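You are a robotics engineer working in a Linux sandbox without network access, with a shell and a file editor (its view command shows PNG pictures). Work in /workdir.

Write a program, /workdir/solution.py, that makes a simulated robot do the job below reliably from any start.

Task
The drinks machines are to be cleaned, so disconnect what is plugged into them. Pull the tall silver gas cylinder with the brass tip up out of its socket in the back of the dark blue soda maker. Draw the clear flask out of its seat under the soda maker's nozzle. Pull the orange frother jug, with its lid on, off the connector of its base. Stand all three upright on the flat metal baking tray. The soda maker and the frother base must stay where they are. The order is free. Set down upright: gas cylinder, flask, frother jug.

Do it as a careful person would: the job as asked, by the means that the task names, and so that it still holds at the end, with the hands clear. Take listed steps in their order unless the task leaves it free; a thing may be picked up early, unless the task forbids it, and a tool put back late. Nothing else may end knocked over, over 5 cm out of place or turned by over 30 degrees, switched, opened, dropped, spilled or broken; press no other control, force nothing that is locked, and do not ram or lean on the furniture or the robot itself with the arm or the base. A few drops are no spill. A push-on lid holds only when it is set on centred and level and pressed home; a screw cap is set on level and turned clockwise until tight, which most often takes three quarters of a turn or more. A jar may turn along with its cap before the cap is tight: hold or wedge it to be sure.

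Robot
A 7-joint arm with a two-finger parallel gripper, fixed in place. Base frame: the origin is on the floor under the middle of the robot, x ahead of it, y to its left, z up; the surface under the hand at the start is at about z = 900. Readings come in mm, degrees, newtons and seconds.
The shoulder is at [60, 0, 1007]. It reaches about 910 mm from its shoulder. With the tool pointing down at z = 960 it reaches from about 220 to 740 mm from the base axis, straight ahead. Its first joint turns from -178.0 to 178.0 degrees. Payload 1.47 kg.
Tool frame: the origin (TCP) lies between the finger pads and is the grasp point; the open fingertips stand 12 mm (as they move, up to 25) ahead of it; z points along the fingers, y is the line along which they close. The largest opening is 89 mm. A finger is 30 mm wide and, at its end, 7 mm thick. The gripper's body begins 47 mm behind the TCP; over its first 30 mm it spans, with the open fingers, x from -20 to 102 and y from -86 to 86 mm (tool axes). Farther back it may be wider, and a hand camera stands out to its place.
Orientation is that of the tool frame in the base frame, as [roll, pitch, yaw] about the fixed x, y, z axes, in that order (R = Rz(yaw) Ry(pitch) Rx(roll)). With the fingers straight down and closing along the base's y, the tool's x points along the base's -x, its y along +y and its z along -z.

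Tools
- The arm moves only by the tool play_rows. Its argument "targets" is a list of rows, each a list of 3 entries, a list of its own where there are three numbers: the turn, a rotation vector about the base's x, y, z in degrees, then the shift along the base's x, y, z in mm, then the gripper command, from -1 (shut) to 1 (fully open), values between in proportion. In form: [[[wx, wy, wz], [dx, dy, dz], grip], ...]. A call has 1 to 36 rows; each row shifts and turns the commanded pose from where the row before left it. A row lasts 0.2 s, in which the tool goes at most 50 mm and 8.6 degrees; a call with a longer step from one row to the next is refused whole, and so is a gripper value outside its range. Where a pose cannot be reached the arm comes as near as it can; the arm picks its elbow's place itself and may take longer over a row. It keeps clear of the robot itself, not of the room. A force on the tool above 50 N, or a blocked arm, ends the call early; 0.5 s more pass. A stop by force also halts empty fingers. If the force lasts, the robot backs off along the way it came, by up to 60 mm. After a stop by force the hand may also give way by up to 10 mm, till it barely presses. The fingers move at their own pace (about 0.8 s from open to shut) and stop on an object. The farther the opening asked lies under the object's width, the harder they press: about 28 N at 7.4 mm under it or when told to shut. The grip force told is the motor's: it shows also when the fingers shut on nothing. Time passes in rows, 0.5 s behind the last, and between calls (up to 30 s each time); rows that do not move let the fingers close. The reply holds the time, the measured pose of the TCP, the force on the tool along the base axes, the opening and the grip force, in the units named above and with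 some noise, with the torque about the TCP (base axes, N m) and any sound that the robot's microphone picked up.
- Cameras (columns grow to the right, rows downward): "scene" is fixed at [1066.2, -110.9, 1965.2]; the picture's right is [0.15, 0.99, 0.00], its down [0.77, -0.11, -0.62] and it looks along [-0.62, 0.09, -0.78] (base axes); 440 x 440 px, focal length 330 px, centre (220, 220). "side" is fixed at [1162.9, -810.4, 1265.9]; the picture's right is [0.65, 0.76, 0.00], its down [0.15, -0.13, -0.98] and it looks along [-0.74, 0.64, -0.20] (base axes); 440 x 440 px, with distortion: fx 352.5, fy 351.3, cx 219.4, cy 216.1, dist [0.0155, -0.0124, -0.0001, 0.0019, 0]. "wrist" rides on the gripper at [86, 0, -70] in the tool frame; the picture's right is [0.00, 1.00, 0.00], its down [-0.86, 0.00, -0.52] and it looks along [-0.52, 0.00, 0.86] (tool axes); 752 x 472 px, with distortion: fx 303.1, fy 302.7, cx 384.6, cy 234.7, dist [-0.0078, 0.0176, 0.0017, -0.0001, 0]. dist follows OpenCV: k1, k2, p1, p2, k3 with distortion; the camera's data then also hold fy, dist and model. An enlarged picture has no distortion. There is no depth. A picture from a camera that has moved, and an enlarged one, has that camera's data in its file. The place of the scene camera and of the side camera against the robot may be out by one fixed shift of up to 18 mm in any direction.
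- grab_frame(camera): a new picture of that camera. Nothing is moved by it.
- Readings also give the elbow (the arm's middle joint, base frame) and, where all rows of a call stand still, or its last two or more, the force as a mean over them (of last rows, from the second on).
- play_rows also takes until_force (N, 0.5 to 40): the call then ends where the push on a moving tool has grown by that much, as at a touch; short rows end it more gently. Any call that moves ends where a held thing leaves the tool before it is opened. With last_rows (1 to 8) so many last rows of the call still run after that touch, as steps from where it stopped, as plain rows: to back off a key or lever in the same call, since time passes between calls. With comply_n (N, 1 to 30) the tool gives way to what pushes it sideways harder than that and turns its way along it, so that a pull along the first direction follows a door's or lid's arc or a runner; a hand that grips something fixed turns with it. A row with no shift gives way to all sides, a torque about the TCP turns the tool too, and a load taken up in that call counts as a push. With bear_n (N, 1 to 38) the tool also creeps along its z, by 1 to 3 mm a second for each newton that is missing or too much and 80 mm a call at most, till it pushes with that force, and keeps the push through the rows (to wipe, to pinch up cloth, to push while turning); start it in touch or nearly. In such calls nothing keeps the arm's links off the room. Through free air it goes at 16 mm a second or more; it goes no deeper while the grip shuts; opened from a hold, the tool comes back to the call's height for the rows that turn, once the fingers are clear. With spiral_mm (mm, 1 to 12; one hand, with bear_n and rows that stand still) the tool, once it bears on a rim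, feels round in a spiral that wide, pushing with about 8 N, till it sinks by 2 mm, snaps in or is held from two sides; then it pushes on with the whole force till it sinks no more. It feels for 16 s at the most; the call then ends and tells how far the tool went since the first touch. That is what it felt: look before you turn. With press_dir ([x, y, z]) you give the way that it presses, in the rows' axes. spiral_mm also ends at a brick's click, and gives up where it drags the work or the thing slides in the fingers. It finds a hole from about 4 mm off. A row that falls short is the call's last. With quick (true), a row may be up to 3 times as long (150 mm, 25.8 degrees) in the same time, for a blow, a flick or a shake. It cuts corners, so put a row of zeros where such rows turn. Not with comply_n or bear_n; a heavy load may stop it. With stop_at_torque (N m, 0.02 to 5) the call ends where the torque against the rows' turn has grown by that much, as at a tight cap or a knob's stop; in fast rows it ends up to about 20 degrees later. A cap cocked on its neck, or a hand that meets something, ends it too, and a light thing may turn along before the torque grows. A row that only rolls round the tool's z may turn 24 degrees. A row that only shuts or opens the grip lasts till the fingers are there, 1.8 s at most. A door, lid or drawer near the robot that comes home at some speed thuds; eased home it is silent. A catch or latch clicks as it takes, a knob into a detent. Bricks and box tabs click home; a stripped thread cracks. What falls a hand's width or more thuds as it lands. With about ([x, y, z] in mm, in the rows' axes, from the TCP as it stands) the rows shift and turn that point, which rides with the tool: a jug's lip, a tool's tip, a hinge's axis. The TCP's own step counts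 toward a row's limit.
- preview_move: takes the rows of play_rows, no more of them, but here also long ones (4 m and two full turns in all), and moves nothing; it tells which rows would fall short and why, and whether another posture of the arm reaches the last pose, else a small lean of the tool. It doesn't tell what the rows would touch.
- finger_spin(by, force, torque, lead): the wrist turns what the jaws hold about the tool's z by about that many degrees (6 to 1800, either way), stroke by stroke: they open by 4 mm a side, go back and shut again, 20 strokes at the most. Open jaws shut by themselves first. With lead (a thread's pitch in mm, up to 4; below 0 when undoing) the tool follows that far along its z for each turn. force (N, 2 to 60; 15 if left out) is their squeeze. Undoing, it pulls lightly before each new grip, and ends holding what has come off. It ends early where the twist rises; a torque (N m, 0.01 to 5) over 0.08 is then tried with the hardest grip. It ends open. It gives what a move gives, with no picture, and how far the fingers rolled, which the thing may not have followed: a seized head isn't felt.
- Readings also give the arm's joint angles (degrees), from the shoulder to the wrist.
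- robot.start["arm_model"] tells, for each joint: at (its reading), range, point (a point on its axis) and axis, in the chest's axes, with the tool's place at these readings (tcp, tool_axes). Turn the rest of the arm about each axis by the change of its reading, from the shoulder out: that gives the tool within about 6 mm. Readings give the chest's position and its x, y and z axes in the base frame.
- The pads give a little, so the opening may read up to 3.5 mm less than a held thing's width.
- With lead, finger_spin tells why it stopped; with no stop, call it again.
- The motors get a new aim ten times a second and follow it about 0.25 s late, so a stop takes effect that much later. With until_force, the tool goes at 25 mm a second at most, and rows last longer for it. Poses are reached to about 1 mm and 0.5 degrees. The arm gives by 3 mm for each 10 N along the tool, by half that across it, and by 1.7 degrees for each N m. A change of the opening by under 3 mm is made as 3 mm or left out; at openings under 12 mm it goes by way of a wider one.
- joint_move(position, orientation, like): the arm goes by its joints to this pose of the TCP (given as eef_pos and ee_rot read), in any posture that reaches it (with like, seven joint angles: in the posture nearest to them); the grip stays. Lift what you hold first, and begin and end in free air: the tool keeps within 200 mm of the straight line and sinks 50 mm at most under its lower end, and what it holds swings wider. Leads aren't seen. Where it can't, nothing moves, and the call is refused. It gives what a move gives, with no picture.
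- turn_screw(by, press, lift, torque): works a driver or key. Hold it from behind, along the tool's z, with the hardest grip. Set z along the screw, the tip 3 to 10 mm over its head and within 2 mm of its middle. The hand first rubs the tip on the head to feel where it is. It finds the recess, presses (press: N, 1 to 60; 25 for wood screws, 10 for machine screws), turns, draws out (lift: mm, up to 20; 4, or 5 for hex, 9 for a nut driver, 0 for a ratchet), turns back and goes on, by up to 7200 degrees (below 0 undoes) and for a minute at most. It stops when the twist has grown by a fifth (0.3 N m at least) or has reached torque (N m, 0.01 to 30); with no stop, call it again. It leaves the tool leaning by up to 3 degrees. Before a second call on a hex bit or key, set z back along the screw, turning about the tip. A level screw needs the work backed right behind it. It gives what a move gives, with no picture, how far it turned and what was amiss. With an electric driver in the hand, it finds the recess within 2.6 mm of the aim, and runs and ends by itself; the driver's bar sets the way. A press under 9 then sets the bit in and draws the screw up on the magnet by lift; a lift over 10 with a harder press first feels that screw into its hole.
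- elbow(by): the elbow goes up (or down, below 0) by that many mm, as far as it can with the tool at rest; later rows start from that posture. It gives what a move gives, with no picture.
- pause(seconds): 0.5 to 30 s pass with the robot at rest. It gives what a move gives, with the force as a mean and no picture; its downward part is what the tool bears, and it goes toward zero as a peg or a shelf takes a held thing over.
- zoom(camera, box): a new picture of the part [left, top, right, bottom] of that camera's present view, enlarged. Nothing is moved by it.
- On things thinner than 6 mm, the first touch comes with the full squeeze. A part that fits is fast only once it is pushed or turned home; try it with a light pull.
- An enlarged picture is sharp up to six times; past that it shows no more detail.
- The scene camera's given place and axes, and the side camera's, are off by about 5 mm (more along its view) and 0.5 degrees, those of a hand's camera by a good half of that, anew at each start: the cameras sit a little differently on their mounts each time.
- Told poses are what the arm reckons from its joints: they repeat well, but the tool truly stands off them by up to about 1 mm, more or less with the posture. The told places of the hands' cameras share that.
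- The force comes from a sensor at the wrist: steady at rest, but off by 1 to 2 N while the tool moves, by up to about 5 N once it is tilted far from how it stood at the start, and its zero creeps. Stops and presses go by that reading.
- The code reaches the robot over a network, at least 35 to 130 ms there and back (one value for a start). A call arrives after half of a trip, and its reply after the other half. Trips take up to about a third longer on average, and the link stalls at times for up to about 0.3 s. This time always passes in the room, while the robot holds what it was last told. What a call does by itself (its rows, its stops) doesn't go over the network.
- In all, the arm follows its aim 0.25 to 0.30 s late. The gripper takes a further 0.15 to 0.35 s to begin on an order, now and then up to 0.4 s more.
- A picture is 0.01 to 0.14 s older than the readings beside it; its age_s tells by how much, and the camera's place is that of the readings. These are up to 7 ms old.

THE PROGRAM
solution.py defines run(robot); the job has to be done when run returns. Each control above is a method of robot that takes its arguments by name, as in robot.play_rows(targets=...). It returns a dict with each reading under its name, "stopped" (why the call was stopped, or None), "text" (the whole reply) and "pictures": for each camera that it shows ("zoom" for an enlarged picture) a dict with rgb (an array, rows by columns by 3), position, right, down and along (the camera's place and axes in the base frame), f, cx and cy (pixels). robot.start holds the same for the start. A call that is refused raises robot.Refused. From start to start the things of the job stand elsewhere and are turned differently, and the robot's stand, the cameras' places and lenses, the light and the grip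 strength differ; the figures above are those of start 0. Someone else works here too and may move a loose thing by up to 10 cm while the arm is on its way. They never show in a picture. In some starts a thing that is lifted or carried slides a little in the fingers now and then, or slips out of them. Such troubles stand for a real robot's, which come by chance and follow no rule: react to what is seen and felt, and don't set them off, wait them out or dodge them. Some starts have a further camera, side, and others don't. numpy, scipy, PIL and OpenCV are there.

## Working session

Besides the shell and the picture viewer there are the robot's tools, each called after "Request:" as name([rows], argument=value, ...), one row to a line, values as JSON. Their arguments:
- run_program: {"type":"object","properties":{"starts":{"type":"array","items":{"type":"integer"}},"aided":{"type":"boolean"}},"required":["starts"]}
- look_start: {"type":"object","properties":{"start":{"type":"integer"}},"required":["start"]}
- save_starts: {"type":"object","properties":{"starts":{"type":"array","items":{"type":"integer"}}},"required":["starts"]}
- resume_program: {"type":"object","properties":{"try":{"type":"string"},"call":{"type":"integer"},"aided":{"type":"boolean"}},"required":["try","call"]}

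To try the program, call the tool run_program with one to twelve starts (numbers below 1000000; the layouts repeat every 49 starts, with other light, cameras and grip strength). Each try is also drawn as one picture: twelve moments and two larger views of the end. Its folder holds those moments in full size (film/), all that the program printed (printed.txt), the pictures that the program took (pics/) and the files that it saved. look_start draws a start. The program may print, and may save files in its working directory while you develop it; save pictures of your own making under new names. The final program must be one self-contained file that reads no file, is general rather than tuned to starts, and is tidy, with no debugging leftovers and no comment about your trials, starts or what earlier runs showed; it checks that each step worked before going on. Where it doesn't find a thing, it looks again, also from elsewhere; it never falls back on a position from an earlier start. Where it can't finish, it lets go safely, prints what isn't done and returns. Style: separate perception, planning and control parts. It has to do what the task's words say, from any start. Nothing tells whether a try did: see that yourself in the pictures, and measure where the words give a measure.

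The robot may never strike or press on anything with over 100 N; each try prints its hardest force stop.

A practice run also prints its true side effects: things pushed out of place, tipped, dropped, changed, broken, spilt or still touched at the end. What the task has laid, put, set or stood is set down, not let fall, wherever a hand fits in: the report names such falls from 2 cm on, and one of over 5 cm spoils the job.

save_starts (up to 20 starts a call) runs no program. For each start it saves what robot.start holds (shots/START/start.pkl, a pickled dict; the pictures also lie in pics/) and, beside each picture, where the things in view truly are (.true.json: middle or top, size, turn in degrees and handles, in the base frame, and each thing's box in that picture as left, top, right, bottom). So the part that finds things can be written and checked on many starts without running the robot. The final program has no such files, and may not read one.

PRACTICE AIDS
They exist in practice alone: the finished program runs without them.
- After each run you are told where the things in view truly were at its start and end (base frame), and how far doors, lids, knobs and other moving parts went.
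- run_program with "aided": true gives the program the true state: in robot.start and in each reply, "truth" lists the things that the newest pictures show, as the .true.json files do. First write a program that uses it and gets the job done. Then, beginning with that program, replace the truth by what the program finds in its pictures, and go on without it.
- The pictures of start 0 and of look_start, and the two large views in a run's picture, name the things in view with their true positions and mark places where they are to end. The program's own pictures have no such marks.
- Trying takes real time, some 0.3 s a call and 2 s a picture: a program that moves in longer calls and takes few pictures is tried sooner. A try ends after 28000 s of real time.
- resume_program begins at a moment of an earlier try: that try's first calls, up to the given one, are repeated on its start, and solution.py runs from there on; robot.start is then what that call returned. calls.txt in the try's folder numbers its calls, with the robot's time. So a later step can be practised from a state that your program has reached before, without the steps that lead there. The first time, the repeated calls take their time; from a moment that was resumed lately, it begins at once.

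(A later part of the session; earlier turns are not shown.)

Request:
run_program(starts=[353,354,355,356,357,358,359,360,361,362,363,364])

```text
start 353: the program ran to its end; ended at 444 s after 161 calls; force stops 0; side effects: none; picture: runs/054_start353/film.png
truly, at the start (base frame, mm): gas cylinder middle [500.0, 376.0, 1073.0], turned 64.0 degrees; baking tray middle [570.0, -358.0, 909.0], turned -90.0 degrees; soda flask middle [611.0, 323.0, 1028.0], turned 64.0 degrees; frother jug middle [560.0, 572.0, 987.0], turned 90.0 degrees; soda maker middle [562.0, 346.0, 1075.0], turned 64.0 degrees; milk frother base middle [577.0, 550.0, 915.0], turned 90.0 degrees; citrus press lever middle [472.0, -21.0, 1428.0], turned to -0.0 degrees (shut 0.0, open 105.0); citrus press ram middle [550.0, -70.0, 1209.0], slid to -0.0 (shut 0.0, open 85.0); lever citrus press middle [535.0, -70.0, 1095.0], turned 90.0 degrees
truly, at the end (base frame, mm): gas cylinder middle [501.0, -228.0, 1057.0], turned 65.0 degrees; baking tray middle [570.0, -358.0, 909.0], turned -90.0 degrees; soda flask middle [568.0, -327.0, 1011.0], turned -36.0 degrees; frother jug middle [561.0, -460.0, 966.0], turned 40.0 degrees; soda maker middle [562.0, 346.0, 1075.0], turned 64.0 degrees; milk frother base middle [577.0, 550.0, 915.0], turned 90.0 degrees; citrus press ram middle [550.0, -70.0, 1209.0], slid to -0.0 (shut 0.0, open 85.0); lever citrus press middle [535.0, -70.0, 1095.0], turned 90.0 degrees; citrus press lever middle [472.0, -21.0, 1428.0], turned to -0.0 degrees (shut 0.0, open 105.0); frother lid middle [545.0, -474.0, 1037.0], turned 40.0 degrees
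truly, parts that move: citrus press lever turns from 0 (shut) to 105 (open) degrees: -0 at the start, -0 to -0 on the way, -0 at the end; citrus press ram slides from 0 (shut) to 85 (open) mm: -0 at the start, -0 to -0 on the way, -0 at the end; soda maker head slides from 0 (shut) to 30 (open) mm: 0.4 at the start, 0.3 to 0.4 on the way, 0.3 at the end; gas key slides from 0 (shut) to 3 (open) mm: -0 at the start, -0 to -0 on the way, -0 at the end; frother key slides from 0 (shut) to 3 (open) mm: -0 at the start, -0 to -0 on the way, -0 at the end; egg boiler switch turns from -8 (shut) to 8 (open) degrees: -8 at the start, -8 to -8 on the way, -8 at the end; spinner crank turns from 0 (shut) to 360 (open) degrees: 0 at the start, 0 to 0 on the way, 0 at the end; spinner basket turns from 0 (shut) to 360 (open) degrees: 0 at the start, 0 to 0 on the way, 0 at the end
Setback: the planned way is no longer free.
Setback: the planned way is no longer free.
Setback: the planned way is no longer free.
All three things stand on the tray.

start 354: the program ran to its end; ended at 348 s after 142 calls; force stops 0; side effects: none; picture: runs/054_start354/film.png
truly, at the start (base frame, mm): gas cylinder middle [367.0, 315.0, 1073.0], turned 80.0 degrees; baking tray middle [470.0, -408.0, 909.0], turned -90.0 degrees; soda flask middle [488.0, 294.0, 1028.0], turned 80.0 degrees; frother jug middle [460.0, 522.0, 987.0], turned 90.0 degrees; soda maker middle [435.0, 303.0, 1075.0], turned 80.0 degrees; milk frother base middle [477.0, 500.0, 915.0], turned 90.0 degrees; citrus press ram middle [450.0, -120.0, 1209.0], slid to -0.0 (shut 0.0, open 85.0); citrus press lever middle [372.0, -71.0, 1428.0], turned to -0.0 degrees (shut 0.0, open 105.0);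 lever citrus press middle [435.0, -120.0, 1095.0], turned 90.0 degrees
truly, at the end (base frame, mm): gas cylinder middle [403.0, -275.0, 1057.0], turned 93.0 degrees; baking tray middle [470.0, -408.0, 909.0], turned -90.0 degrees; soda flask middle [471.0, -380.0, 1011.0], turned -61.0 degrees; frother jug middle [453.0, -508.0, 966.0], turned 140.0 degrees; soda maker middle [435.0, 303.0, 1075.0], turned 80.0 degrees; milk frother base middle [477.0, 500.0, 915.0], turned 90.0 degrees; frother lid middle [470.0, -522.0, 1037.0], turned 140.0 degrees; dinner fork middle [410.0, -657.0, 901.0], turned -89.0 degrees; citrus press ram middle [450.0, -120.0, 1209.0], slid to -0.0 (shut 0.0, open 85.0); lever citrus press middle [435.0, -120.0, 1095.0], turned 90.0 degrees; dinner plate middle [450.0, -800.0, 910.0], turned 180.0 degrees
truly, parts that move: citrus press ram slides from 0 (shut) to 85 (open) mm: -0 at the start, -0 to -0 on the way, -0 at the end; citrus press lever turns from 0 (shut) to 105 (open) degrees: -0 at the start, -0 to -0 on the way, -0 at the end; gas key slides from 0 (shut) to 3 (open) mm: -0 at the start, -0 to -0 on the way, -0 at the end; soda maker head slides from 0 (shut) to 30 (open) mm: 0.4 at the start, 0.3 to 0.4 on the way, 0.3 at the end; frother key slides from 0 (shut) to 3 (open) mm: -0 at the start, -0 to -0 on the way, -0 at the end; egg boiler switch turns from -8 (shut) to 8 (open) degrees: -8 at the start, -8 to -8 on the way, -8 at the end; spinner crank turns from 0 (shut) to 360 (open) degrees: 0 at the start, 0 to 0 on the way, 0 at the end; spinner basket turns from 0 (shut) to 360 (open) degrees: 0 at the start, 0 to 0 on the way, 0 at the end
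All three things stand on the tray.

start 355: the program ran to its end; ended at 386 s after 155 calls; force stops 0; side effects: none; picture: runs/054_start355/film.png
truly, at the start (base frame, mm): gas cylinder middle [514.0, 273.0, 1073.0], turned -97.0 degrees; baking tray middle [570.0, -358.0, 909.0], turned -90.0 degrees; soda flask middle [391.0, 287.0, 1028.0], turned -97.0 degrees; frother jug middle [560.0, 572.0, 987.0], turned 90.0 degrees; soda maker middle [445.0, 281.0, 1075.0], turned -97.0 degrees; milk frother base middle [577.0, 550.0, 915.0], turned 90.0 degrees; gas key middle [391.0, 287.0, 1228.0], slid to -0.0 (shut 0.0, open 3.0); soda maker head middle [395.0, 287.0, 1197.0], slid to 0.4 (shut 0.0, open 30.0); citrus press lever middle [472.0, -21.0, 1428.0], turned to -0.0 degrees (shut 0.0, open 105.0); citrus press ram middle [550.0, -70.0, 1209.0], slid to -0.0 (shut 0.0, open 85.0); lever citrus press middle [535.0, -70.0, 1095.0], turned 90.0 degrees
truly, at the end (base frame, mm): gas cylinder middle [499.0, -228.0, 1056.0], turned 163.0 degrees; baking tray middle [570.0, -358.0, 909.0], turned -90.0 degrees; soda flask middle [571.0, -297.0, 1011.0], turned -97.0 degrees; frother jug middle [548.0, -450.0, 966.0], turned 65.0 degrees; soda maker middle [445.0, 281.0, 1075.0], turned -97.0 degrees; milk frother base middle [577.0, 550.0, 915.0], turned 90.0 degrees; frother lid middle [538.0, -470.0, 1037.0], turned 65.0 degrees; dinner fork middle [510.0, -607.0, 901.0], turned -89.0 degrees; dinner plate middle [550.0, -750.0, 910.0], turned 180.0 degrees
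truly, parts that move: gas key slides from 0 (shut) to 3 (open) mm: -0 at the start, -0 to -0 on the way, -0 at the end; soda maker head slides from 0 (shut) to 30 (open) mm: 0.4 at the start, 0.3 to 0.4 on the way, 0.3 at the end; citrus press lever turns from 0 (shut) to 105 (open) degrees: -0 at the start, -0 to -0 on the way, -0 at the end; citrus press ram slides from 0 (shut) to 85 (open) mm: -0 at the start, -0 to -0 on the way, -0 at the end; frother key slides from 0 (shut) to 3 (open) mm: -0 at the start, -0 to -0 on the way, -0 at the end; egg boiler switch turns from -8 (shut) to 8 (open) degrees: -8 at the start, -8 to -8 on the way, -8 at the end; spinner basket turns from 0 (shut) to 360 (open) degrees: 0 at the start, 0 to 0 on the way, 0 at the end; mill crank turns from 0 (shut) to 360 (open) degrees: -0 at the start, -0 to -0 on the way, -0 at the end
Setback: the planned way is no longer free.
All three things stand on the tray.

start 356: the program ran to its end; ended at 409 s after 164 calls; force stops 0; side effects: none; picture: runs/054_start356/film.png
truly, at the start (base frame, mm): gas cylinder middle [459.0, 331.0, 1073.0], turned 59.0 degrees; baking tray middle [470.0, -408.0, 909.0], turned -90.0 degrees; soda flask middle [565.0, 268.0, 1028.0], turned 59.0 degrees; frother jug middle [460.0, 522.0, 987.0], turned 90.0 degrees; soda maker middle [518.0, 296.0, 1075.0], turned 59.0 degrees; milk frother base middle [477.0, 500.0, 915.0], turned 90.0 degrees; citrus press ram middle [450.0, -120.0, 1209.0], slid to -0.0 (shut 0.0, open 85.0); citrus press lever middle [372.0, -71.0, 1428.0], turned to -0.0 degrees (shut 0.0, open 105.0); lever citrus press middle [435.0, -120.0, 1095.0], turned 90.0 degrees; gas key middle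 [565.0, 268.0, 1228.0], slid to -0.0 (shut 0.0, open 3.0); soda maker head middle [562.0, 270.0, 1197.0], slid to 0.4 (shut 0.0, open 30.0); lettuce heart leaf middle [540.0, 85.0, 911.0], turned 90.0 degrees; salad plate middle [570.0, 85.0, 910.0], turned 90.0 degrees; lettuce heart leaf middle [600.0, 85.0, 912.0], turned 90.0 degrees; juice glass middle [630.0, -80.0, 945.0], turned 180.0 degrees
truly, at the end (base frame, mm): gas cylinder middle [532.0, -297.0, 1057.0], turned -34.0 degrees; baking tray middle [470.0, -408.0, 909.0], turned -90.0 degrees; soda flask middle [439.0, -350.0, 1011.0], turned -62.0 degrees; frother jug middle [440.0, -500.0, 966.0], turned 100.0 degrees; soda maker middle [518.0, 295.0, 1075.0], turned 60.0 degrees; milk frother base middle [477.0, 500.0, 915.0], turned 90.0 degrees; frother lid middle [445.0, -522.0, 1037.0], turned 103.0 degrees; citrus press ram middle [450.0, -120.0, 1209.0], slid to 0.0 (shut 0.0, open 85.0); lever citrus press middle [435.0, -120.0, 1095.0], turned 90.0 degrees; citrus press lever middle [372.0, -71.0, 1428.0], turned to -0.0 degrees (shut 0.0, open 105.0); dinner fork middle [410.0, -657.0, 901.0], turned -89.0 degrees; juice glass middle [640.0, -190.0, 945.0], turned 180.0 degrees
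truly, parts that move: citrus press ram slides from 0 (shut) to 85 (open) mm: -0 at the start, -0 to -0 on the way, 0 at the end; citrus press lever turns from 0 (shut) to 105 (open) degrees: -0 at the start, -0 to -0 on the way, -0 at the end; gas key slides from 0 (shut) to 3 (open) mm: -0 at the start, -0 to -0 on the way, -0 at the end; soda maker head slides from 0 (shut) to 30 (open) mm: 0.4 at the start, 0.3 to 0.4 on the way, 0.3 at the end; frother key slides from 0 (shut) to 3 (open) mm: -0 at the start, -0 to -0 on the way, -0 at the end; egg boiler switch turns from -8 (shut) to 8 (open) degrees: -8 at the start, -8 to -8 on the way, -8 at the end; spinner crank turns from 0 (shut) to 360 (open) degrees: 0 at the start, 0 to 0 on the way, 0 at the end; spinner basket turns from 0 (shut) to 360 (open) degrees: 0 at the start, 0 to 0 on the way, 0 at the end
Setback: the planned way is no longer free.
Setback: stopped in row 5: the force on the tool changed by as much as was asked.
All three things stand on the tray.

start 357: the program ran to its end; ended at 341 s after 142 calls; force stops 0; side effects: none; picture: runs/054_start357/film.png
truly, at the start (base frame, mm): gas cylinder middle [361.0, 165.0, 1073.0], turned 176.0 degrees; baking tray middle [520.0, -408.0, 909.0], turned -90.0 degrees; soda flask middle [370.0, 288.0, 1028.0], turned 176.0 degrees; frother jug middle [510.0, 522.0, 987.0], turned 90.0 degrees; soda maker middle [366.0, 234.0, 1075.0], turned 176.0 degrees; milk frother base middle [527.0, 500.0, 915.0], turned 90.0 degrees; citrus press lever middle [422.0, -71.0, 1428.0], turned to -0.0 degrees (shut 0.0, open 105.0); citrus press ram middle [500.0, -120.0, 1209.0], slid to -0.0 (shut 0.0, open 85.0); lever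 citrus press middle [485.0, -120.0, 1095.0], turned 90.0 degrees
truly, at the end (base frame, mm): gas cylinder middle [451.0, -276.0, 1056.0], turned 126.0 degrees; baking tray middle [519.0, -408.0, 909.0], turned -90.0 degrees; soda flask middle [521.0, -347.0, 1011.0], turned 176.0 degrees; frother jug middle [500.0, -502.0, 966.0], turned 77.0 degrees; soda maker middle [366.0, 234.0, 1075.0], turned 176.0 degrees; milk frother base middle [527.0, 500.0, 915.0], turned 90.0 degrees; frother lid middle [495.0, -523.0, 1037.0], turned 78.0 degrees; dinner fork middle [460.0, -657.0, 901.0], turned -89.0 degrees; citrus press ram middle [500.0, -120.0, 1209.0], slid to -0.0 (shut 0.0, open 85.0); lever citrus press middle [485.0, -120.0, 1095.0], turned 90.0 degrees; dinner plate middle [500.0, -800.0, 910.0], turned 180.0 degrees
truly, parts that move: citrus press lever turns from 0 (shut) to 105 (open) degrees: -0 at the start, -0 to -0 on the way, -0 at the end; citrus press ram slides from 0 (shut) to 85 (open) mm: -0 at the start, -0 to -0 on the way, -0 at the end; gas key slides from 0 (shut) to 3 (open) mm: -0 at the start, -0 to -0 on the way, -0 at the end; soda maker head slides from 0 (shut) to 30 (open) mm: 0.4 at the start, 0.3 to 0.4 on the way, 0.3 at the end; egg boiler switch turns from -8 (shut) to 8 (open) degrees: -8 at the start, -8 to -8 on the way, -8 at the end; frother key slides from 0 (shut) to 3 (open) mm: -0 at the start, -0 to -0 on the way, -0 at the end; cutlery top drawer slides from 0 (shut) to 414 (open) mm: 0 at the start, 0 to 0 on the way, 0 at the end
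All three things stand on the tray.

start 358: the program ran to its end; ended at 329 s after 142 calls; force stops 0; side effects: none; picture: runs/054_start358/film.png
truly, at the start (base frame, mm): gas cylinder middle [398.0, 177.0, 1073.0], turned -168.0 degrees; baking tray middle [470.0, -358.0, 909.0], turned -90.0 degrees; soda flask middle [372.0, 297.0, 1028.0], turned -168.0 degrees; frother jug middle [460.0, 572.0, 987.0], turned 90.0 degrees; soda maker middle [383.0, 244.0, 1075.0], turned -168.0 degrees; milk frother base middle [477.0, 550.0, 915.0], turned 90.0 degrees; gas key middle [372.0, 297.0, 1228.0], slid to -0.0 (shut 0.0, open 3.0); soda maker head middle [372.0, 294.0, 1197.0], slid to 0.4 (shut 0.0, open 30.0); citrus press lever middle [372.0, -21.0, 1428.0], turned to -0.0 degrees (shut 0.0, open 105.0); citrus press ram middle [450.0, -70.0, 1209.0], slid to -0.0 (shut 0.0, open 85.0); lever citrus press middle [435.0, -70.0, 1095.0], turned 90.0 degrees
truly, at the end (base frame, mm): gas cylinder middle [403.0, -226.0, 1056.0], turned -178.0 degrees; baking tray middle [470.0, -358.0, 909.0], turned -90.0 degrees; soda flask middle [502.0, -326.0, 1011.0], turned 173.0 degrees; frother jug middle [428.0, -460.0, 966.0], turned 128.0 degrees; soda maker middle [383.0, 244.0, 1075.0], turned -168.0 degrees; milk frother base middle [477.0, 550.0, 915.0], turned 90.0 degrees; frother lid middle [442.0, -479.0, 1037.0], turned 128.0 degrees; dinner fork middle [410.0, -607.0, 901.0], turned -89.0 degrees; dinner plate middle [450.0, -750.0, 910.0], turned 180.0 degrees; lever citrus press middle [435.0, -70.0, 1095.0], turned 90.0 degrees; citrus press ram middle [450.0, -70.0, 1209.0], slid to -0.0 (shut 0.0, open 85.0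)
truly, parts that move: gas key slides from 0 (shut) to 3 (open) mm: -0 at the start, -0 to -0 on the way, -0 at the end; soda maker head slides from 0 (shut) to 30 (open) mm: 0.4 at the start, 0.2 to 0.4 on the way, 0.2 at the end; citrus press lever turns from 0 (shut) to 105 (open) degrees: -0 at the start, -0 to -0 on the way, -0 at the end; citrus press ram slides from 0 (shut) to 85 (open) mm: -0 at the start, -0 to -0 on the way, -0 at the end; frother key slides from 0 (shut) to 3 (open) mm: -0 at the start, -0 to -0 on the way, -0 at the end; egg boiler switch turns from -8 (shut) to 8 (open) degrees: -8 at the start, -8 to -8 on the way, -8 at the end; cutlery top drawer slides from 0 (shut) to 414 (open) mm: 0 at the start, 0 to 0 on the way, 0 at the end
All three things stand on the tray.

start 359: the program ran to its end; ended at 331 s after 148 calls; force stops 0; side effects: none; picture: runs/054_start359/film.png
truly, at the start (base frame, mm): gas cylinder middle [445.0, 169.0, 1073.0], turned -165.0 degrees; baking tray middle [520.0, -408.0, 909.0], turned -90.0 degrees; soda flask middle [412.0, 288.0, 1028.0], turned -165.0 degrees; frother jug middle [510.0, 522.0, 987.0], turned 90.0 degrees; soda maker middle [426.0, 236.0, 1075.0], turned -165.0 degrees; milk frother base middle [527.0, 500.0, 915.0], turned 90.0 degrees; gas key middle [412.0, 288.0, 1228.0], slid to -0.0 (shut 0.0, open 3.0); soda maker head middle [413.0, 285.0, 1197.0], slid to 0.4 (shut 0.0, open 30.0); citrus press lever middle [422.0, -71.0, 1428.0], turned to -0.0 degrees (shut 0.0, open 105.0); citrus press ram middle [500.0, -120.0, 1209.0], slid to -0.0 (shut 0.0, open 85.0); lever citrus press middle [485.0, -120.0, 1095.0], turned 90.0 degrees; frother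 lid middle [510.0, 500.0, 1057.0], turned 90.0 degrees; lettuce heart leaf middle [590.0, 85.0, 911.0], turned 90.0 degrees
truly, at the end (base frame, mm): gas cylinder middle [451.0, -279.0, 1057.0], turned 150.0 degrees; baking tray middle [519.0, -408.0, 909.0], turned -90.0 degrees; soda flask middle [519.0, -377.0, 1011.0], turned 172.0 degrees; frother jug middle [489.0, -503.0, 966.0], turned 108.0 degrees; soda maker middle [426.0, 236.0, 1075.0], turned -165.0 degrees; milk frother base middle [527.0, 500.0, 915.0], turned 90.0 degrees; frother lid middle [495.0, -524.0, 1037.0], turned 111.0 degrees; citrus press ram middle [500.0, -120.0, 1209.0], slid to -0.0 (shut 0.0, open 85.0); dinner fork middle [460.0, -657.0, 901.0], turned -89.0 degrees; lever citrus press middle [485.0, -120.0, 1095.0], turned 90.0 degrees
truly, parts that move: gas key slides from 0 (shut) to 3 (open) mm: -0 at the start, -0 to -0 on the way, -0 at the end; soda maker head slides from 0 (shut) to 30 (open) mm: 0.4 at the start, 0.3 to 0.4 on the way, 0.3 at the end; citrus press lever turns from 0 (shut) to 105 (open) degrees: -0 at the start, -0 to -0 on the way, -0 at the end; citrus press ram slides from 0 (shut) to 85 (open) mm: -0 at the start, -0 to -0 on the way, -0 at the end; frother key slides from 0 (shut) to 3 (open) mm: -0 at the start, -0 to -0 on the way, -0 at the end; egg boiler switch turns from -8 (shut) to 8 (open) degrees: -8 at the start, -8 to -8 on the way, -8 at the end; spinner basket turns from 0 (shut) to 360 (open) degrees: 0 at the start, 0 to 0 on the way, 0 at the end; cutlery top drawer slides from 0 (shut) to 414 (open) mm: 0 at the start, 0 to 0 on the way, 0 at the end
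All three things stand on the tray.

start 360: the program ran to its end; ended at 405 s after 155 calls; force stops 0; side effects: none; picture: runs/054_start360/film.png
truly, at the start (base frame, mm): gas cylinder middle [368.0, 303.0, 1073.0], turned 75.0 degrees; baking tray middle [470.0, -408.0, 909.0], turned -90.0 degrees; soda flask middle [487.0, 271.0, 1028.0], turned 75.0 degrees; frother jug middle [460.0, 522.0, 987.0], turned 90.0 degrees; soda maker middle [435.0, 285.0, 1075.0], turned 75.0 degrees; milk frother base middle [477.0, 500.0, 915.0], turned 90.0 degrees; gas key middle [487.0, 271.0, 1228.0], slid to -0.0 (shut 0.0, open 3.0); soda maker head middle [484.0, 272.0, 1197.0], slid to 0.4 (shut 0.0, open 30.0); citrus press lever middle [372.0, -71.0, 1428.0], turned to -0.0 degrees (shut 0.0, open 105.0); citrus press ram middle [450.0, -120.0, 1209.0], slid to -0.0 (shut 0.0, open 85.0); lever citrus press middle [435.0, -120.0, 1095.0], turned 90.0 degrees; frother lid middle [460.0, 500.0, 1057.0], turned 90.0 degrees; lettuce heart leaf middle [540.0, 85.0, 911.0], turned 90.0 degrees; salad plate middle [570.0, 85.0, 910.0], turned 90.0 degrees
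truly, at the end (base frame, mm): gas cylinder middle [402.0, -276.0, 1056.0], turned 135.0 degrees; baking tray middle [470.0, -408.0, 909.0], turned -90.0 degrees; soda flask middle [471.0, -376.0, 1011.0], turned -35.0 degrees; frother jug middle [460.0, -507.0, 966.0], turned 48.0 degrees; soda maker middle [435.0, 285.0, 1075.0], turned 75.0 degrees; milk frother base middle [477.0, 500.0, 915.0], turned 90.0 degrees; frother lid middle [445.0, -523.0, 1037.0], turned 48.0 degrees; lever citrus press middle [435.0, -120.0, 1095.0], turned 90.0 degrees; dinner fork middle [410.0, -657.0, 901.0], turned -89.0 degrees; citrus press ram middle [450.0, -120.0, 1209.0], slid to -0.0 (shut 0.0, open 85.0); juice glass middle [640.0, -190.0, 945.0], turned 180.0 degrees
truly, parts that move: gas key slides from 0 (shut) to 3 (open) mm: -0 at the start, -0 to -0 on the way, -0 at the end; soda maker head slides from 0 (shut) to 30 (open) mm: 0.4 at the start, 0.2 to 0.4 on the way, 0.2 at the end; citrus press lever turns from 0 (shut) to 105 (open) degrees: -0 at the start, -0 to -0 on the way, -0 at the end; citrus press ram slides from 0 (shut) to 85 (open) mm: -0 at the start, -0 to -0 on the way, -0 at the end; egg boiler switch turns from -8 (shut) to 8 (open) degrees: -8 at the start, -8 to -8 on the way, -8 at the end; frother key slides from 0 (shut) to 3 (open) mm: -0 at the start, -0 to -0 on the way, -0 at the end; spinner crank turns from 0 (shut) to 360 (open) degrees: 0 at the start, 0 to 0 on the way, 0 at the end; spinner basket turns from 0 (shut) to 360 (open) degrees: 0 at the start, 0 to 0 on the way, 0 at the end
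Setback: the planned way is no longer free.
All three things stand on the tray.

start 361: the program ran to its end; ended at 321 s after 149 calls; force stops 0; side effects: none; picture: runs/054_start361/film.png
truly, at the start (base frame, mm): gas cylinder middle [459.0, 198.0, 1073.0], turned -162.0 degrees; baking tray middle [570.0, -408.0, 909.0], turned -90.0 degrees; soda flask middle [420.0, 315.0, 1028.0], turned -162.0 degrees; frother jug middle [560.0, 522.0, 987.0], turned 90.0 degrees; soda maker middle [437.0, 264.0, 1075.0], turned -162.0 degrees; milk frother base middle [577.0, 500.0, 915.0], turned 90.0 degrees; citrus press ram middle [550.0, -120.0, 1209.0], slid to -0.0 (shut 0.0, open 85.0); lever citrus press middle [535.0, -120.0, 1095.0], turned 90.0 degrees; citrus press lever middle [472.0, -71.0, 1428.0], turned to -0.0 degrees (shut 0.0, open 105.0)
truly, at the end (base frame, mm): gas cylinder middle [499.0, -277.0, 1057.0], turned 139.0 degrees; baking tray middle [570.0, -408.0, 909.0], turned -90.0 degrees; soda flask middle [566.0, -375.0, 1011.0], turned 179.0 degrees; frother jug middle [551.0, -503.0, 966.0], turned 58.0 degrees; soda maker middle [437.0, 264.0, 1075.0], turned -162.0 degrees; milk frother base middle [577.0, 500.0, 915.0], turned 90.0 degrees; citrus press ram middle [550.0, -120.0, 1209.0], slid to -0.0 (shut 0.0, open 85.0); lever citrus press middle [535.0, -120.0, 1095.0], turned 90.0 degrees; citrus press lever middle [472.0, -71.0, 1428.0], turned to -0.0 degrees (shut 0.0, open 105.0); frother lid middle [539.0, -522.0, 1037.0], turned 66.0 degrees
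truly, parts that move: citrus press ram slides from 0 (shut) to 85 (open) mm: -0 at the start, -0 to -0 on the way, -0 at the end; citrus press lever turns from 0 (shut) to 105 (open) degrees: -0 at the start, -0 to -0 on the way, -0 at the end; gas key slides from 0 (shut) to 3 (open) mm: -0 at the start, -0 to -0 on the way, -0 at the end; soda maker head slides from 0 (shut) to 30 (open) mm: 0.4 at the start, 0.2 to 0.4 on the way, 0.2 at the end; frother key slides from 0 (shut) to 3 (open) mm: -0 at the start, -0 to -0 on the way, -0 at the end; egg boiler switch turns from -8 (shut) to 8 (open) degrees: -8 at the start, -8 to -8 on the way, -8 at the end; cutlery top drawer slides from 0 (shut) to 414 (open) mm: 0 at the start, 0 to 0 on the way, 0 at the end
All three things stand on the tray.

start 362: the program ran to its end; ended at 427 s after 165 calls; force stops 0; side effects: none; picture: runs/054_start362/film.png
truly, at the start (base frame, mm): gas cylinder middle [369.0, 190.0, 1073.0], turned -151.0 degrees; baking tray middle [470.0, -408.0, 909.0], turned -90.0 degrees; soda flask middle [309.0, 297.0, 1028.0], turned -151.0 degrees; frother jug middle [460.0, 522.0, 987.0], turned 90.0 degrees; soda maker middle [336.0, 250.0, 1075.0], turned -151.0 degrees; milk frother base middle [477.0, 500.0, 915.0], turned 90.0 degrees; citrus press ram middle [450.0, -120.0, 1209.0], slid to -0.0 (shut 0.0, open 85.0); lever citrus press middle [435.0, -120.0, 1095.0], turned 90.0 degrees; citrus press lever middle [372.0, -71.0, 1428.0], turned to -0.0 degrees (shut 0.0, open 105.0); juice glass middle [640.0, -190.0, 945.0], turned 180.0 degrees
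truly, at the end (base frame, mm): gas cylinder middle [397.0, -279.0, 1056.0], turned 90.0 degrees; baking tray middle [469.0, -408.0, 909.0], turned -90.0 degrees; soda flask middle [467.0, -378.0, 1011.0], turned 169.0 degrees; frother jug middle [448.0, -504.0, 966.0], turned 59.0 degrees; soda maker middle [336.0, 250.0, 1075.0], turned -151.0 degrees; milk frother base middle [477.0, 500.0, 915.0], turned 90.0 degrees; frother lid middle [437.0, -523.0, 1037.0], turned 59.0 degrees; citrus press ram middle [450.0, -120.0, 1209.0], slid to -0.0 (shut 0.0, open 85.0); dinner fork middle [410.0, -657.0, 901.0], turned -89.0 degrees; lever citrus press middle [435.0, -120.0, 1095.0], turned 90.0 degrees
truly, parts that move: citrus press ram slides from 0 (shut) to 85 (open) mm: -0 at the start, -0 to -0 on the way, -0 at the end; citrus press lever turns from 0 (shut) to 105 (open) degrees: -0 at the start, -0 to -0 on the way, -0 at the end; gas key slides from 0 (shut) to 3 (open) mm: -0 at the start, -0 to -0 on the way, -0 at the end; soda maker head slides from 0 (shut) to 30 (open) mm: 0.4 at the start, 0.3 to 0.4 on the way, 0.3 at the end; spinner crank turns from 0 (shut) to 360 (open) degrees: 0 at the start, 0 to 0 on the way, 0 at the end; mill crank turns from 0 (shut) to 360 (open) degrees: -0 at the start, -0 to -0 on the way, -0 at the end; egg boiler switch turns from -8 (shut) to 8 (open) degrees: -8 at the start, -8 to -8 on the way, -8 at the end; frother key slides from 0 (shut) to 3 (open) mm: -0 at the start, -0 to -0 on the way, -0 at the end
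Setback: the planned way is no longer free.
All three things stand on the tray.

start 363: the program ran to its end; ended at 318 s after 140 calls; force stops 0; side effects: none; picture: runs/054_start363/film.png
truly, at the start (base frame, mm): gas cylinder middle [410.0, 352.0, 1073.0], turned 82.0 degrees; baking tray middle [570.0, -408.0, 909.0], turned -90.0 degrees; soda flask middle [532.0, 336.0, 1028.0], turned 82.0 degrees; frother jug middle [560.0, 522.0, 987.0], turned 90.0 degrees; soda maker middle [478.0, 343.0, 1075.0], turned 82.0 degrees; milk frother base middle [577.0, 500.0, 915.0], turned 90.0 degrees; citrus press ram middle [550.0, -120.0, 1209.0], slid to -0.0 (shut 0.0, open 85.0); lever citrus press middle [535.0, -120.0, 1095.0], turned 90.0 degrees; citrus press lever middle [472.0, -71.0, 1428.0], turned to -0.0 degrees (shut 0.0, open 105.0)
truly, at the end (base frame, mm): gas cylinder middle [502.0, -278.0, 1056.0], turned 62.0 degrees; baking tray middle [570.0, -408.0, 909.0], turned -90.0 degrees; soda flask middle [604.0, -346.0, 1011.0], turned -29.0 degrees; frother jug middle [528.0, -505.0, 966.0], turned 129.0 degrees; soda maker middle [478.0, 343.0, 1075.0], turned 82.0 degrees; milk frother base middle [577.0, 500.0, 915.0], turned 90.0 degrees; citrus press ram middle [550.0, -120.0, 1209.0], slid to -0.0 (shut 0.0, open 85.0); lever citrus press middle [535.0, -120.0, 1095.0], turned 90.0 degrees; frother lid middle [542.0, -523.0, 1037.0], turned 129.0 degrees; citrus press lever middle [472.0, -71.0, 1428.0], turned to -0.0 degrees (shut 0.0, open 105.0)
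truly, parts that move: citrus press ram slides from 0 (shut) to 85 (open) mm: -0 at the start, -0 to -0 on the way, -0 at the end; citrus press lever turns from 0 (shut) to 105 (open) degrees: -0 at the start, -0 to -0 on the way, -0 at the end; soda maker head slides from 0 (shut) to 30 (open) mm: 0.4 at the start, 0.3 to 0.4 on the way, 0.3 at the end; gas key slides from 0 (shut) to 3 (open) mm: -0 at the start, -0 to -0 on the way, -0 at the end; egg boiler switch turns from -8 (shut) to 8 (open) degrees: -8 at the start, -8 to -8 on the way, -8 at the end; frother key slides from 0 (shut) to 3 (open) mm: -0 at the start, -0 to -0 on the way, -0 at the end; cutlery top drawer slides from 0 (shut) to 414 (open) mm: 0 at the start, 0 to 0 on the way, 0 at the end; spinner basket turns from 0 (shut) to 360 (open) degrees: 0 at the start, 0 to 0 on the way, 0 at the end
All three things stand on the tray.

start 364: the program ran to its end; ended at 355 s after 146 calls; force stops 0; side effects: none; picture: runs/054_start364/film.png
truly, at the start (base frame, mm): gas cylinder middle [325.0, 213.0, 1073.0], turned 169.0 degrees; baking tray middle [470.0, -408.0, 909.0], turned -90.0 degrees; soda flask middle [348.0, 334.0, 1028.0], turned 169.0 degrees; frother jug middle [460.0, 522.0, 987.0], turned 90.0 degrees; soda maker middle [338.0, 281.0, 1075.0], turned 169.0 degrees; milk frother base middle [477.0, 500.0, 915.0], turned 90.0 degrees; citrus press ram middle [450.0, -120.0, 1209.0], slid to -0.0 (shut 0.0, open 85.0); citrus press lever middle [372.0, -71.0, 1428.0], turned to -0.0 degrees (shut 0.0, open 105.0); lever citrus press middle [435.0, -120.0, 1095.0], turned 90.0 degrees; soda maker head middle [348.0, 331.0, 1197.0], slid to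 0.4 (shut 0.0, open 30.0); gas key middle [348.0, 334.0, 1228.0], slid to -0.0 (shut 0.0, open 3.0); lettuce heart leaf middle [540.0, 85.0, 911.0], turned 90.0 degrees; salad plate middle [570.0, 85.0, 910.0], turned 90.0 degrees; lettuce heart leaf middle [600.0, 85.0, 912.0], turned 90.0 degrees; juice glass middle [630.0, -80.0, 945.0], turned 180.0 degrees
truly, at the end (base frame, mm): gas cylinder middle [401.0, -277.0, 1056.0], turned 139.0 degrees; baking tray middle [470.0, -408.0, 909.0], turned -90.0 degrees; soda flask middle [502.0, -378.0, 1011.0], turned 179.0 degrees; frother jug middle [456.0, -502.0, 966.0], turned 57.0 degrees; soda maker middle [338.0, 281.0, 1075.0], turned 169.0 degrees; milk frother base middle [477.0, 500.0, 915.0], turned 90.0 degrees; frother lid middle [443.0, -521.0, 1037.0], turned 56.0 degrees; citrus press ram middle [450.0, -120.0, 1209.0], slid to -0.0 (shut 0.0, open 85.0); lever citrus press middle [435.0, -120.0, 1095.0], turned 90.0 degrees; dinner fork middle [410.0, -657.0, 901.0], turned -89.0 degrees
truly, parts that move: citrus press ram slides from 0 (shut) to 85 (open) mm: -0 at the start, -0 to -0 on the way, -0 at the end; citrus press lever turns from 0 (shut) to 105 (open) degrees: -0 at the start, -0 to -0 on the way, -0 at the end; soda maker head slides from 0 (shut) to 30 (open) mm: 0.4 at the start, 0.3 to 0.4 on the way, 0.3 at the end; gas key slides from 0 (shut) to 3 (open) mm: -0 at the start, -0 to -0 on the way, -0 at the end; egg boiler switch turns from -8 (shut) to 8 (open) degrees: -8 at the start, -8 to -8 on the way, -8 at the end; frother key slides from 0 (shut) to 3 (open) mm: -0 at the start, -0 to -0 on the way, -0 at the end; cutlery top drawer slides from 0 (shut) to 414 (open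) mm: 0 at the start, 0 to 0 on the way, 0 at the end
All three things stand on the tray.
```

```bash
cd /workdir && ls runs/054_start356 runs/054_start356/film && grep -n -i -B3 -A4 "stop" runs/054_start356/calls.txt | cut -c1-260 | head -80
```

```text
runs/054_start356:
calls.txt
film
film.png
pics
printed.txt
solution.py

runs/054_start356/film:
00_0s.png
01_43s.png
02_86s.png
03_110s.png
04_137s.png
05_164s.png
06_215s.png
07_250s.png
08_273s.png
09_341s.png
10_378s.png
11_409s.png
```

View /workdir/runs/054_start356/film.png

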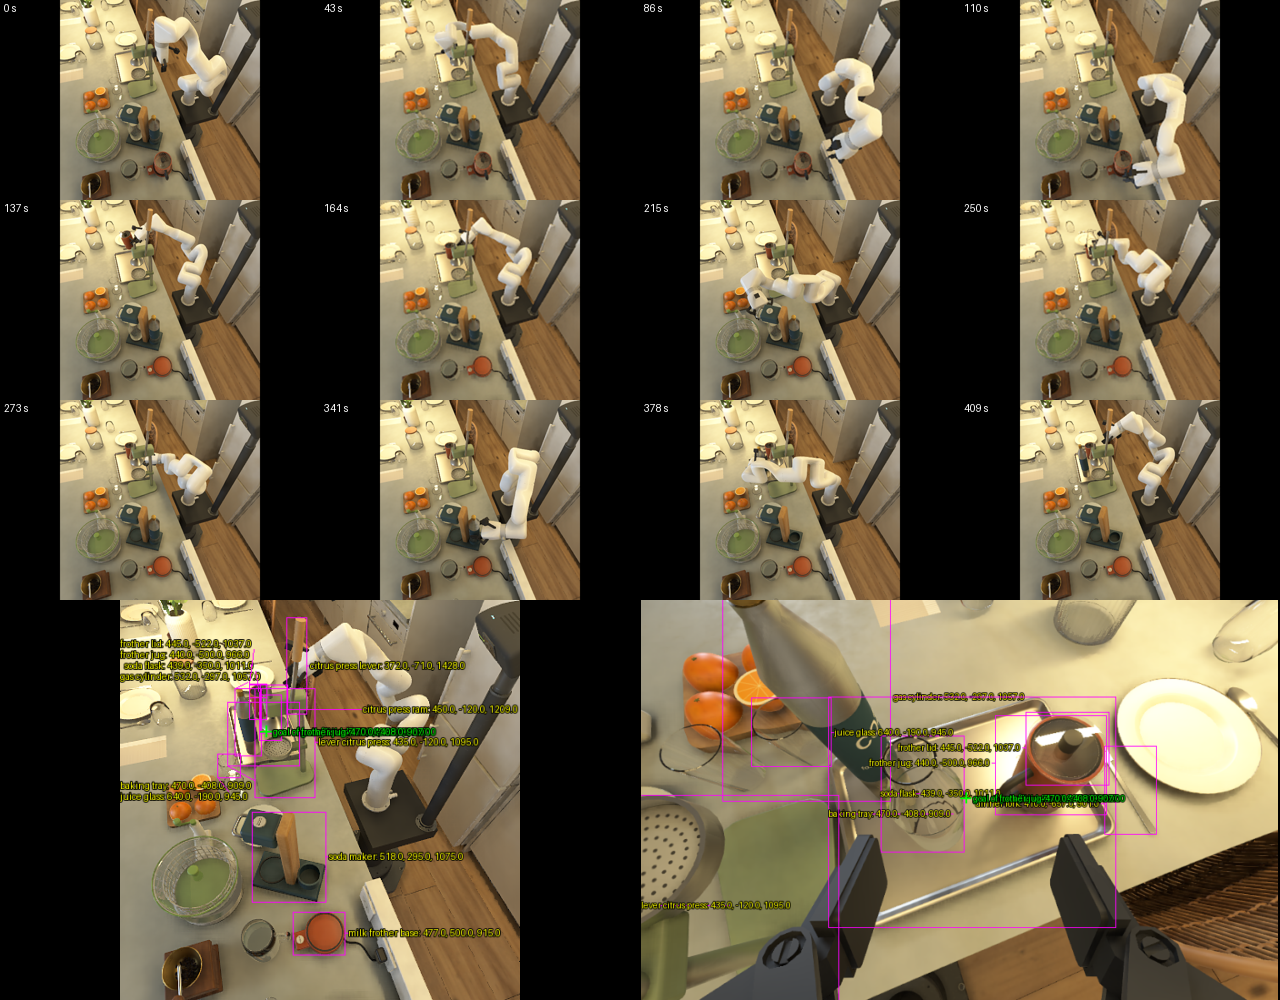

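```bash
cd /workdir && python3 - <<'E'
from PIL import Image, ImageDraw
W,H=480,300
o=Image.new('RGB',(W*3,H*4))
for i,s in enumerate(range(353,365)):
    im=Image.open(f'runs/054_start{s}/film.png').convert('RGB').crop((640,600,1280,1000)).resize((W,H))
    ImageDraw.Draw(im).text((4,4),str(s),fill=(255,0,0))
    o.paste(im,((i%3)*W,(i//3)*H))
o.save('dev/ends054.png')
E
cut -c1-150 runs/054_start356/calls.txt | grep -v -E "zoom|grab_frame" | sed -n 1,140p
```

```text
1 22.1 s play_rows
2 24.6 s elbow
3 26.8 s play_rows
4 29.9 s play_rows
7 42.6 s play_rows
8 45.9 s play_rows
9 51.3 s play_rows
10 55.0 s play_rows
13 58.4 s play_rows
16 86.1 s play_rows
17 90.4 s play_rows
18 94.1 s play_rows
21 99.9 s play_rows
24 104.1 s play_rows
27 106.0 s pause
28 107.6 s play_rows
29 110.1 s play_rows
30 111.2 s pause
31 113.2 s play_rows
32 116.6 s play_rows
33 124.9 s play_rows
34 126.8 s elbow
35 131.3 s play_rows
36 134.8 s play_rows
37 137.4 s play_rows
41 142.5 s play_rows
44 144.2 s pause
45 147.9 s play_rows
46 148.9 s play_rows
47 150.0 s pause
48 151.0 s play_rows
49 152.1 s pause
50 153.2 s play_rows
51 154.2 s pause
55 158.0 s play_rows
56 160.4 s play_rows
57 161.4 s play_rows
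58 164.1 s play_rows
61 193.9 s play_rows
62 196.3 s elbow
63 200.3 s play_rows
64 203.8 s play_rows
65 209.8 s play_rows
66 212.6 s play_rows
67 215.3 s play_rows
70 220.0 s play_rows
73 223.8 s play_rows
76 225.5 s pause
77 227.4 s play_rows
79 229.4 s play_rows
80 230.4 s pause
82 234.6 s play_rows
83 237.2 s play_rows
84 239.4 s play_rows
85 241.5 s play_rows
86 243.8 s play_rows
87 246.5 s play_rows
88 248.3 s play_rows
89 250.2 s play_rows
92 254.4 s play_rows
95 256.3 s pause
96 262.5 s play_rows
97 263.5 s play_rows
98 264.6 s pause
99 265.6 s play_rows
100 266.7 s pause
103 269.0 s play_rows
104 271.3 s play_rows
105 272.9 s play_rows
108 304.7 s play_rows
109 307.7 s play_rows
110 312.3 s play_rows
111 315.0 s play_rows
112 316.8 s elbow
113 321.6 s play_rows
114 323.4 s elbow
115 325.5 s play_rows
116 329.2 s play_rows
117 331.9 s play_rows
120 333.9 s play_rows
123 337.0 s play_rows
126 340.7 s play_rows
129 342.6 s pause
130 344.3 s play_rows
131 348.9 s play_rows
132 349.9 s pause
133 353.0 s play_rows
134 357.1 s play_rows
135 359.3 s play_rows
138 363.1 s play_rows
141 364.7 s pause
142 370.5 s play_rows
143 371.6 s play_rows
144 372.6 s play_rows
145 373.7 s pause
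146 374.7 s play_rows
147 375.8 s pause
148 376.9 s play_rows
149 377.9 s pause
152 380.9 s play_rows
153 383.1 s play_rows
154 386.6 s play_rows
155 390.0 s play_rows
156 395.7 s play_rows
157 400.2 s play_rows
158 402.0 s play_rows
159 405.1 s play_rows
162 408.9 s play_rows
```

View /workdir/dev/ends054.png

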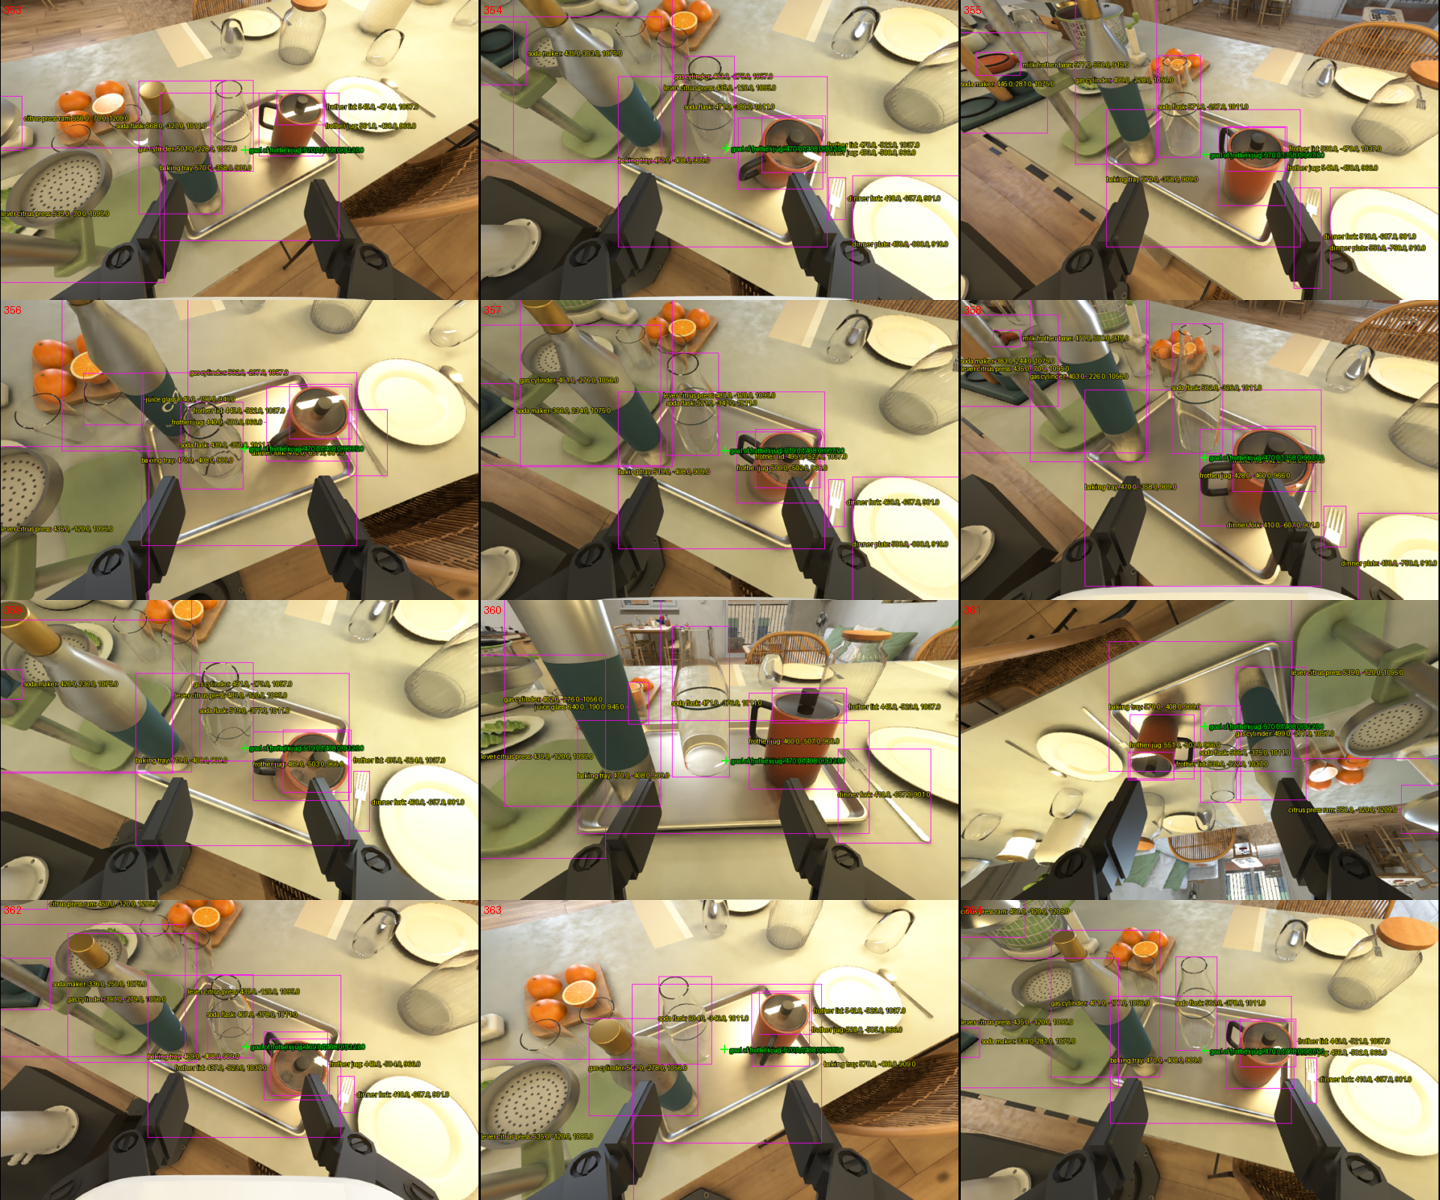

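Request:
run_program(starts=[23])

```text
start 23: the simulator could not run this start; take another
```

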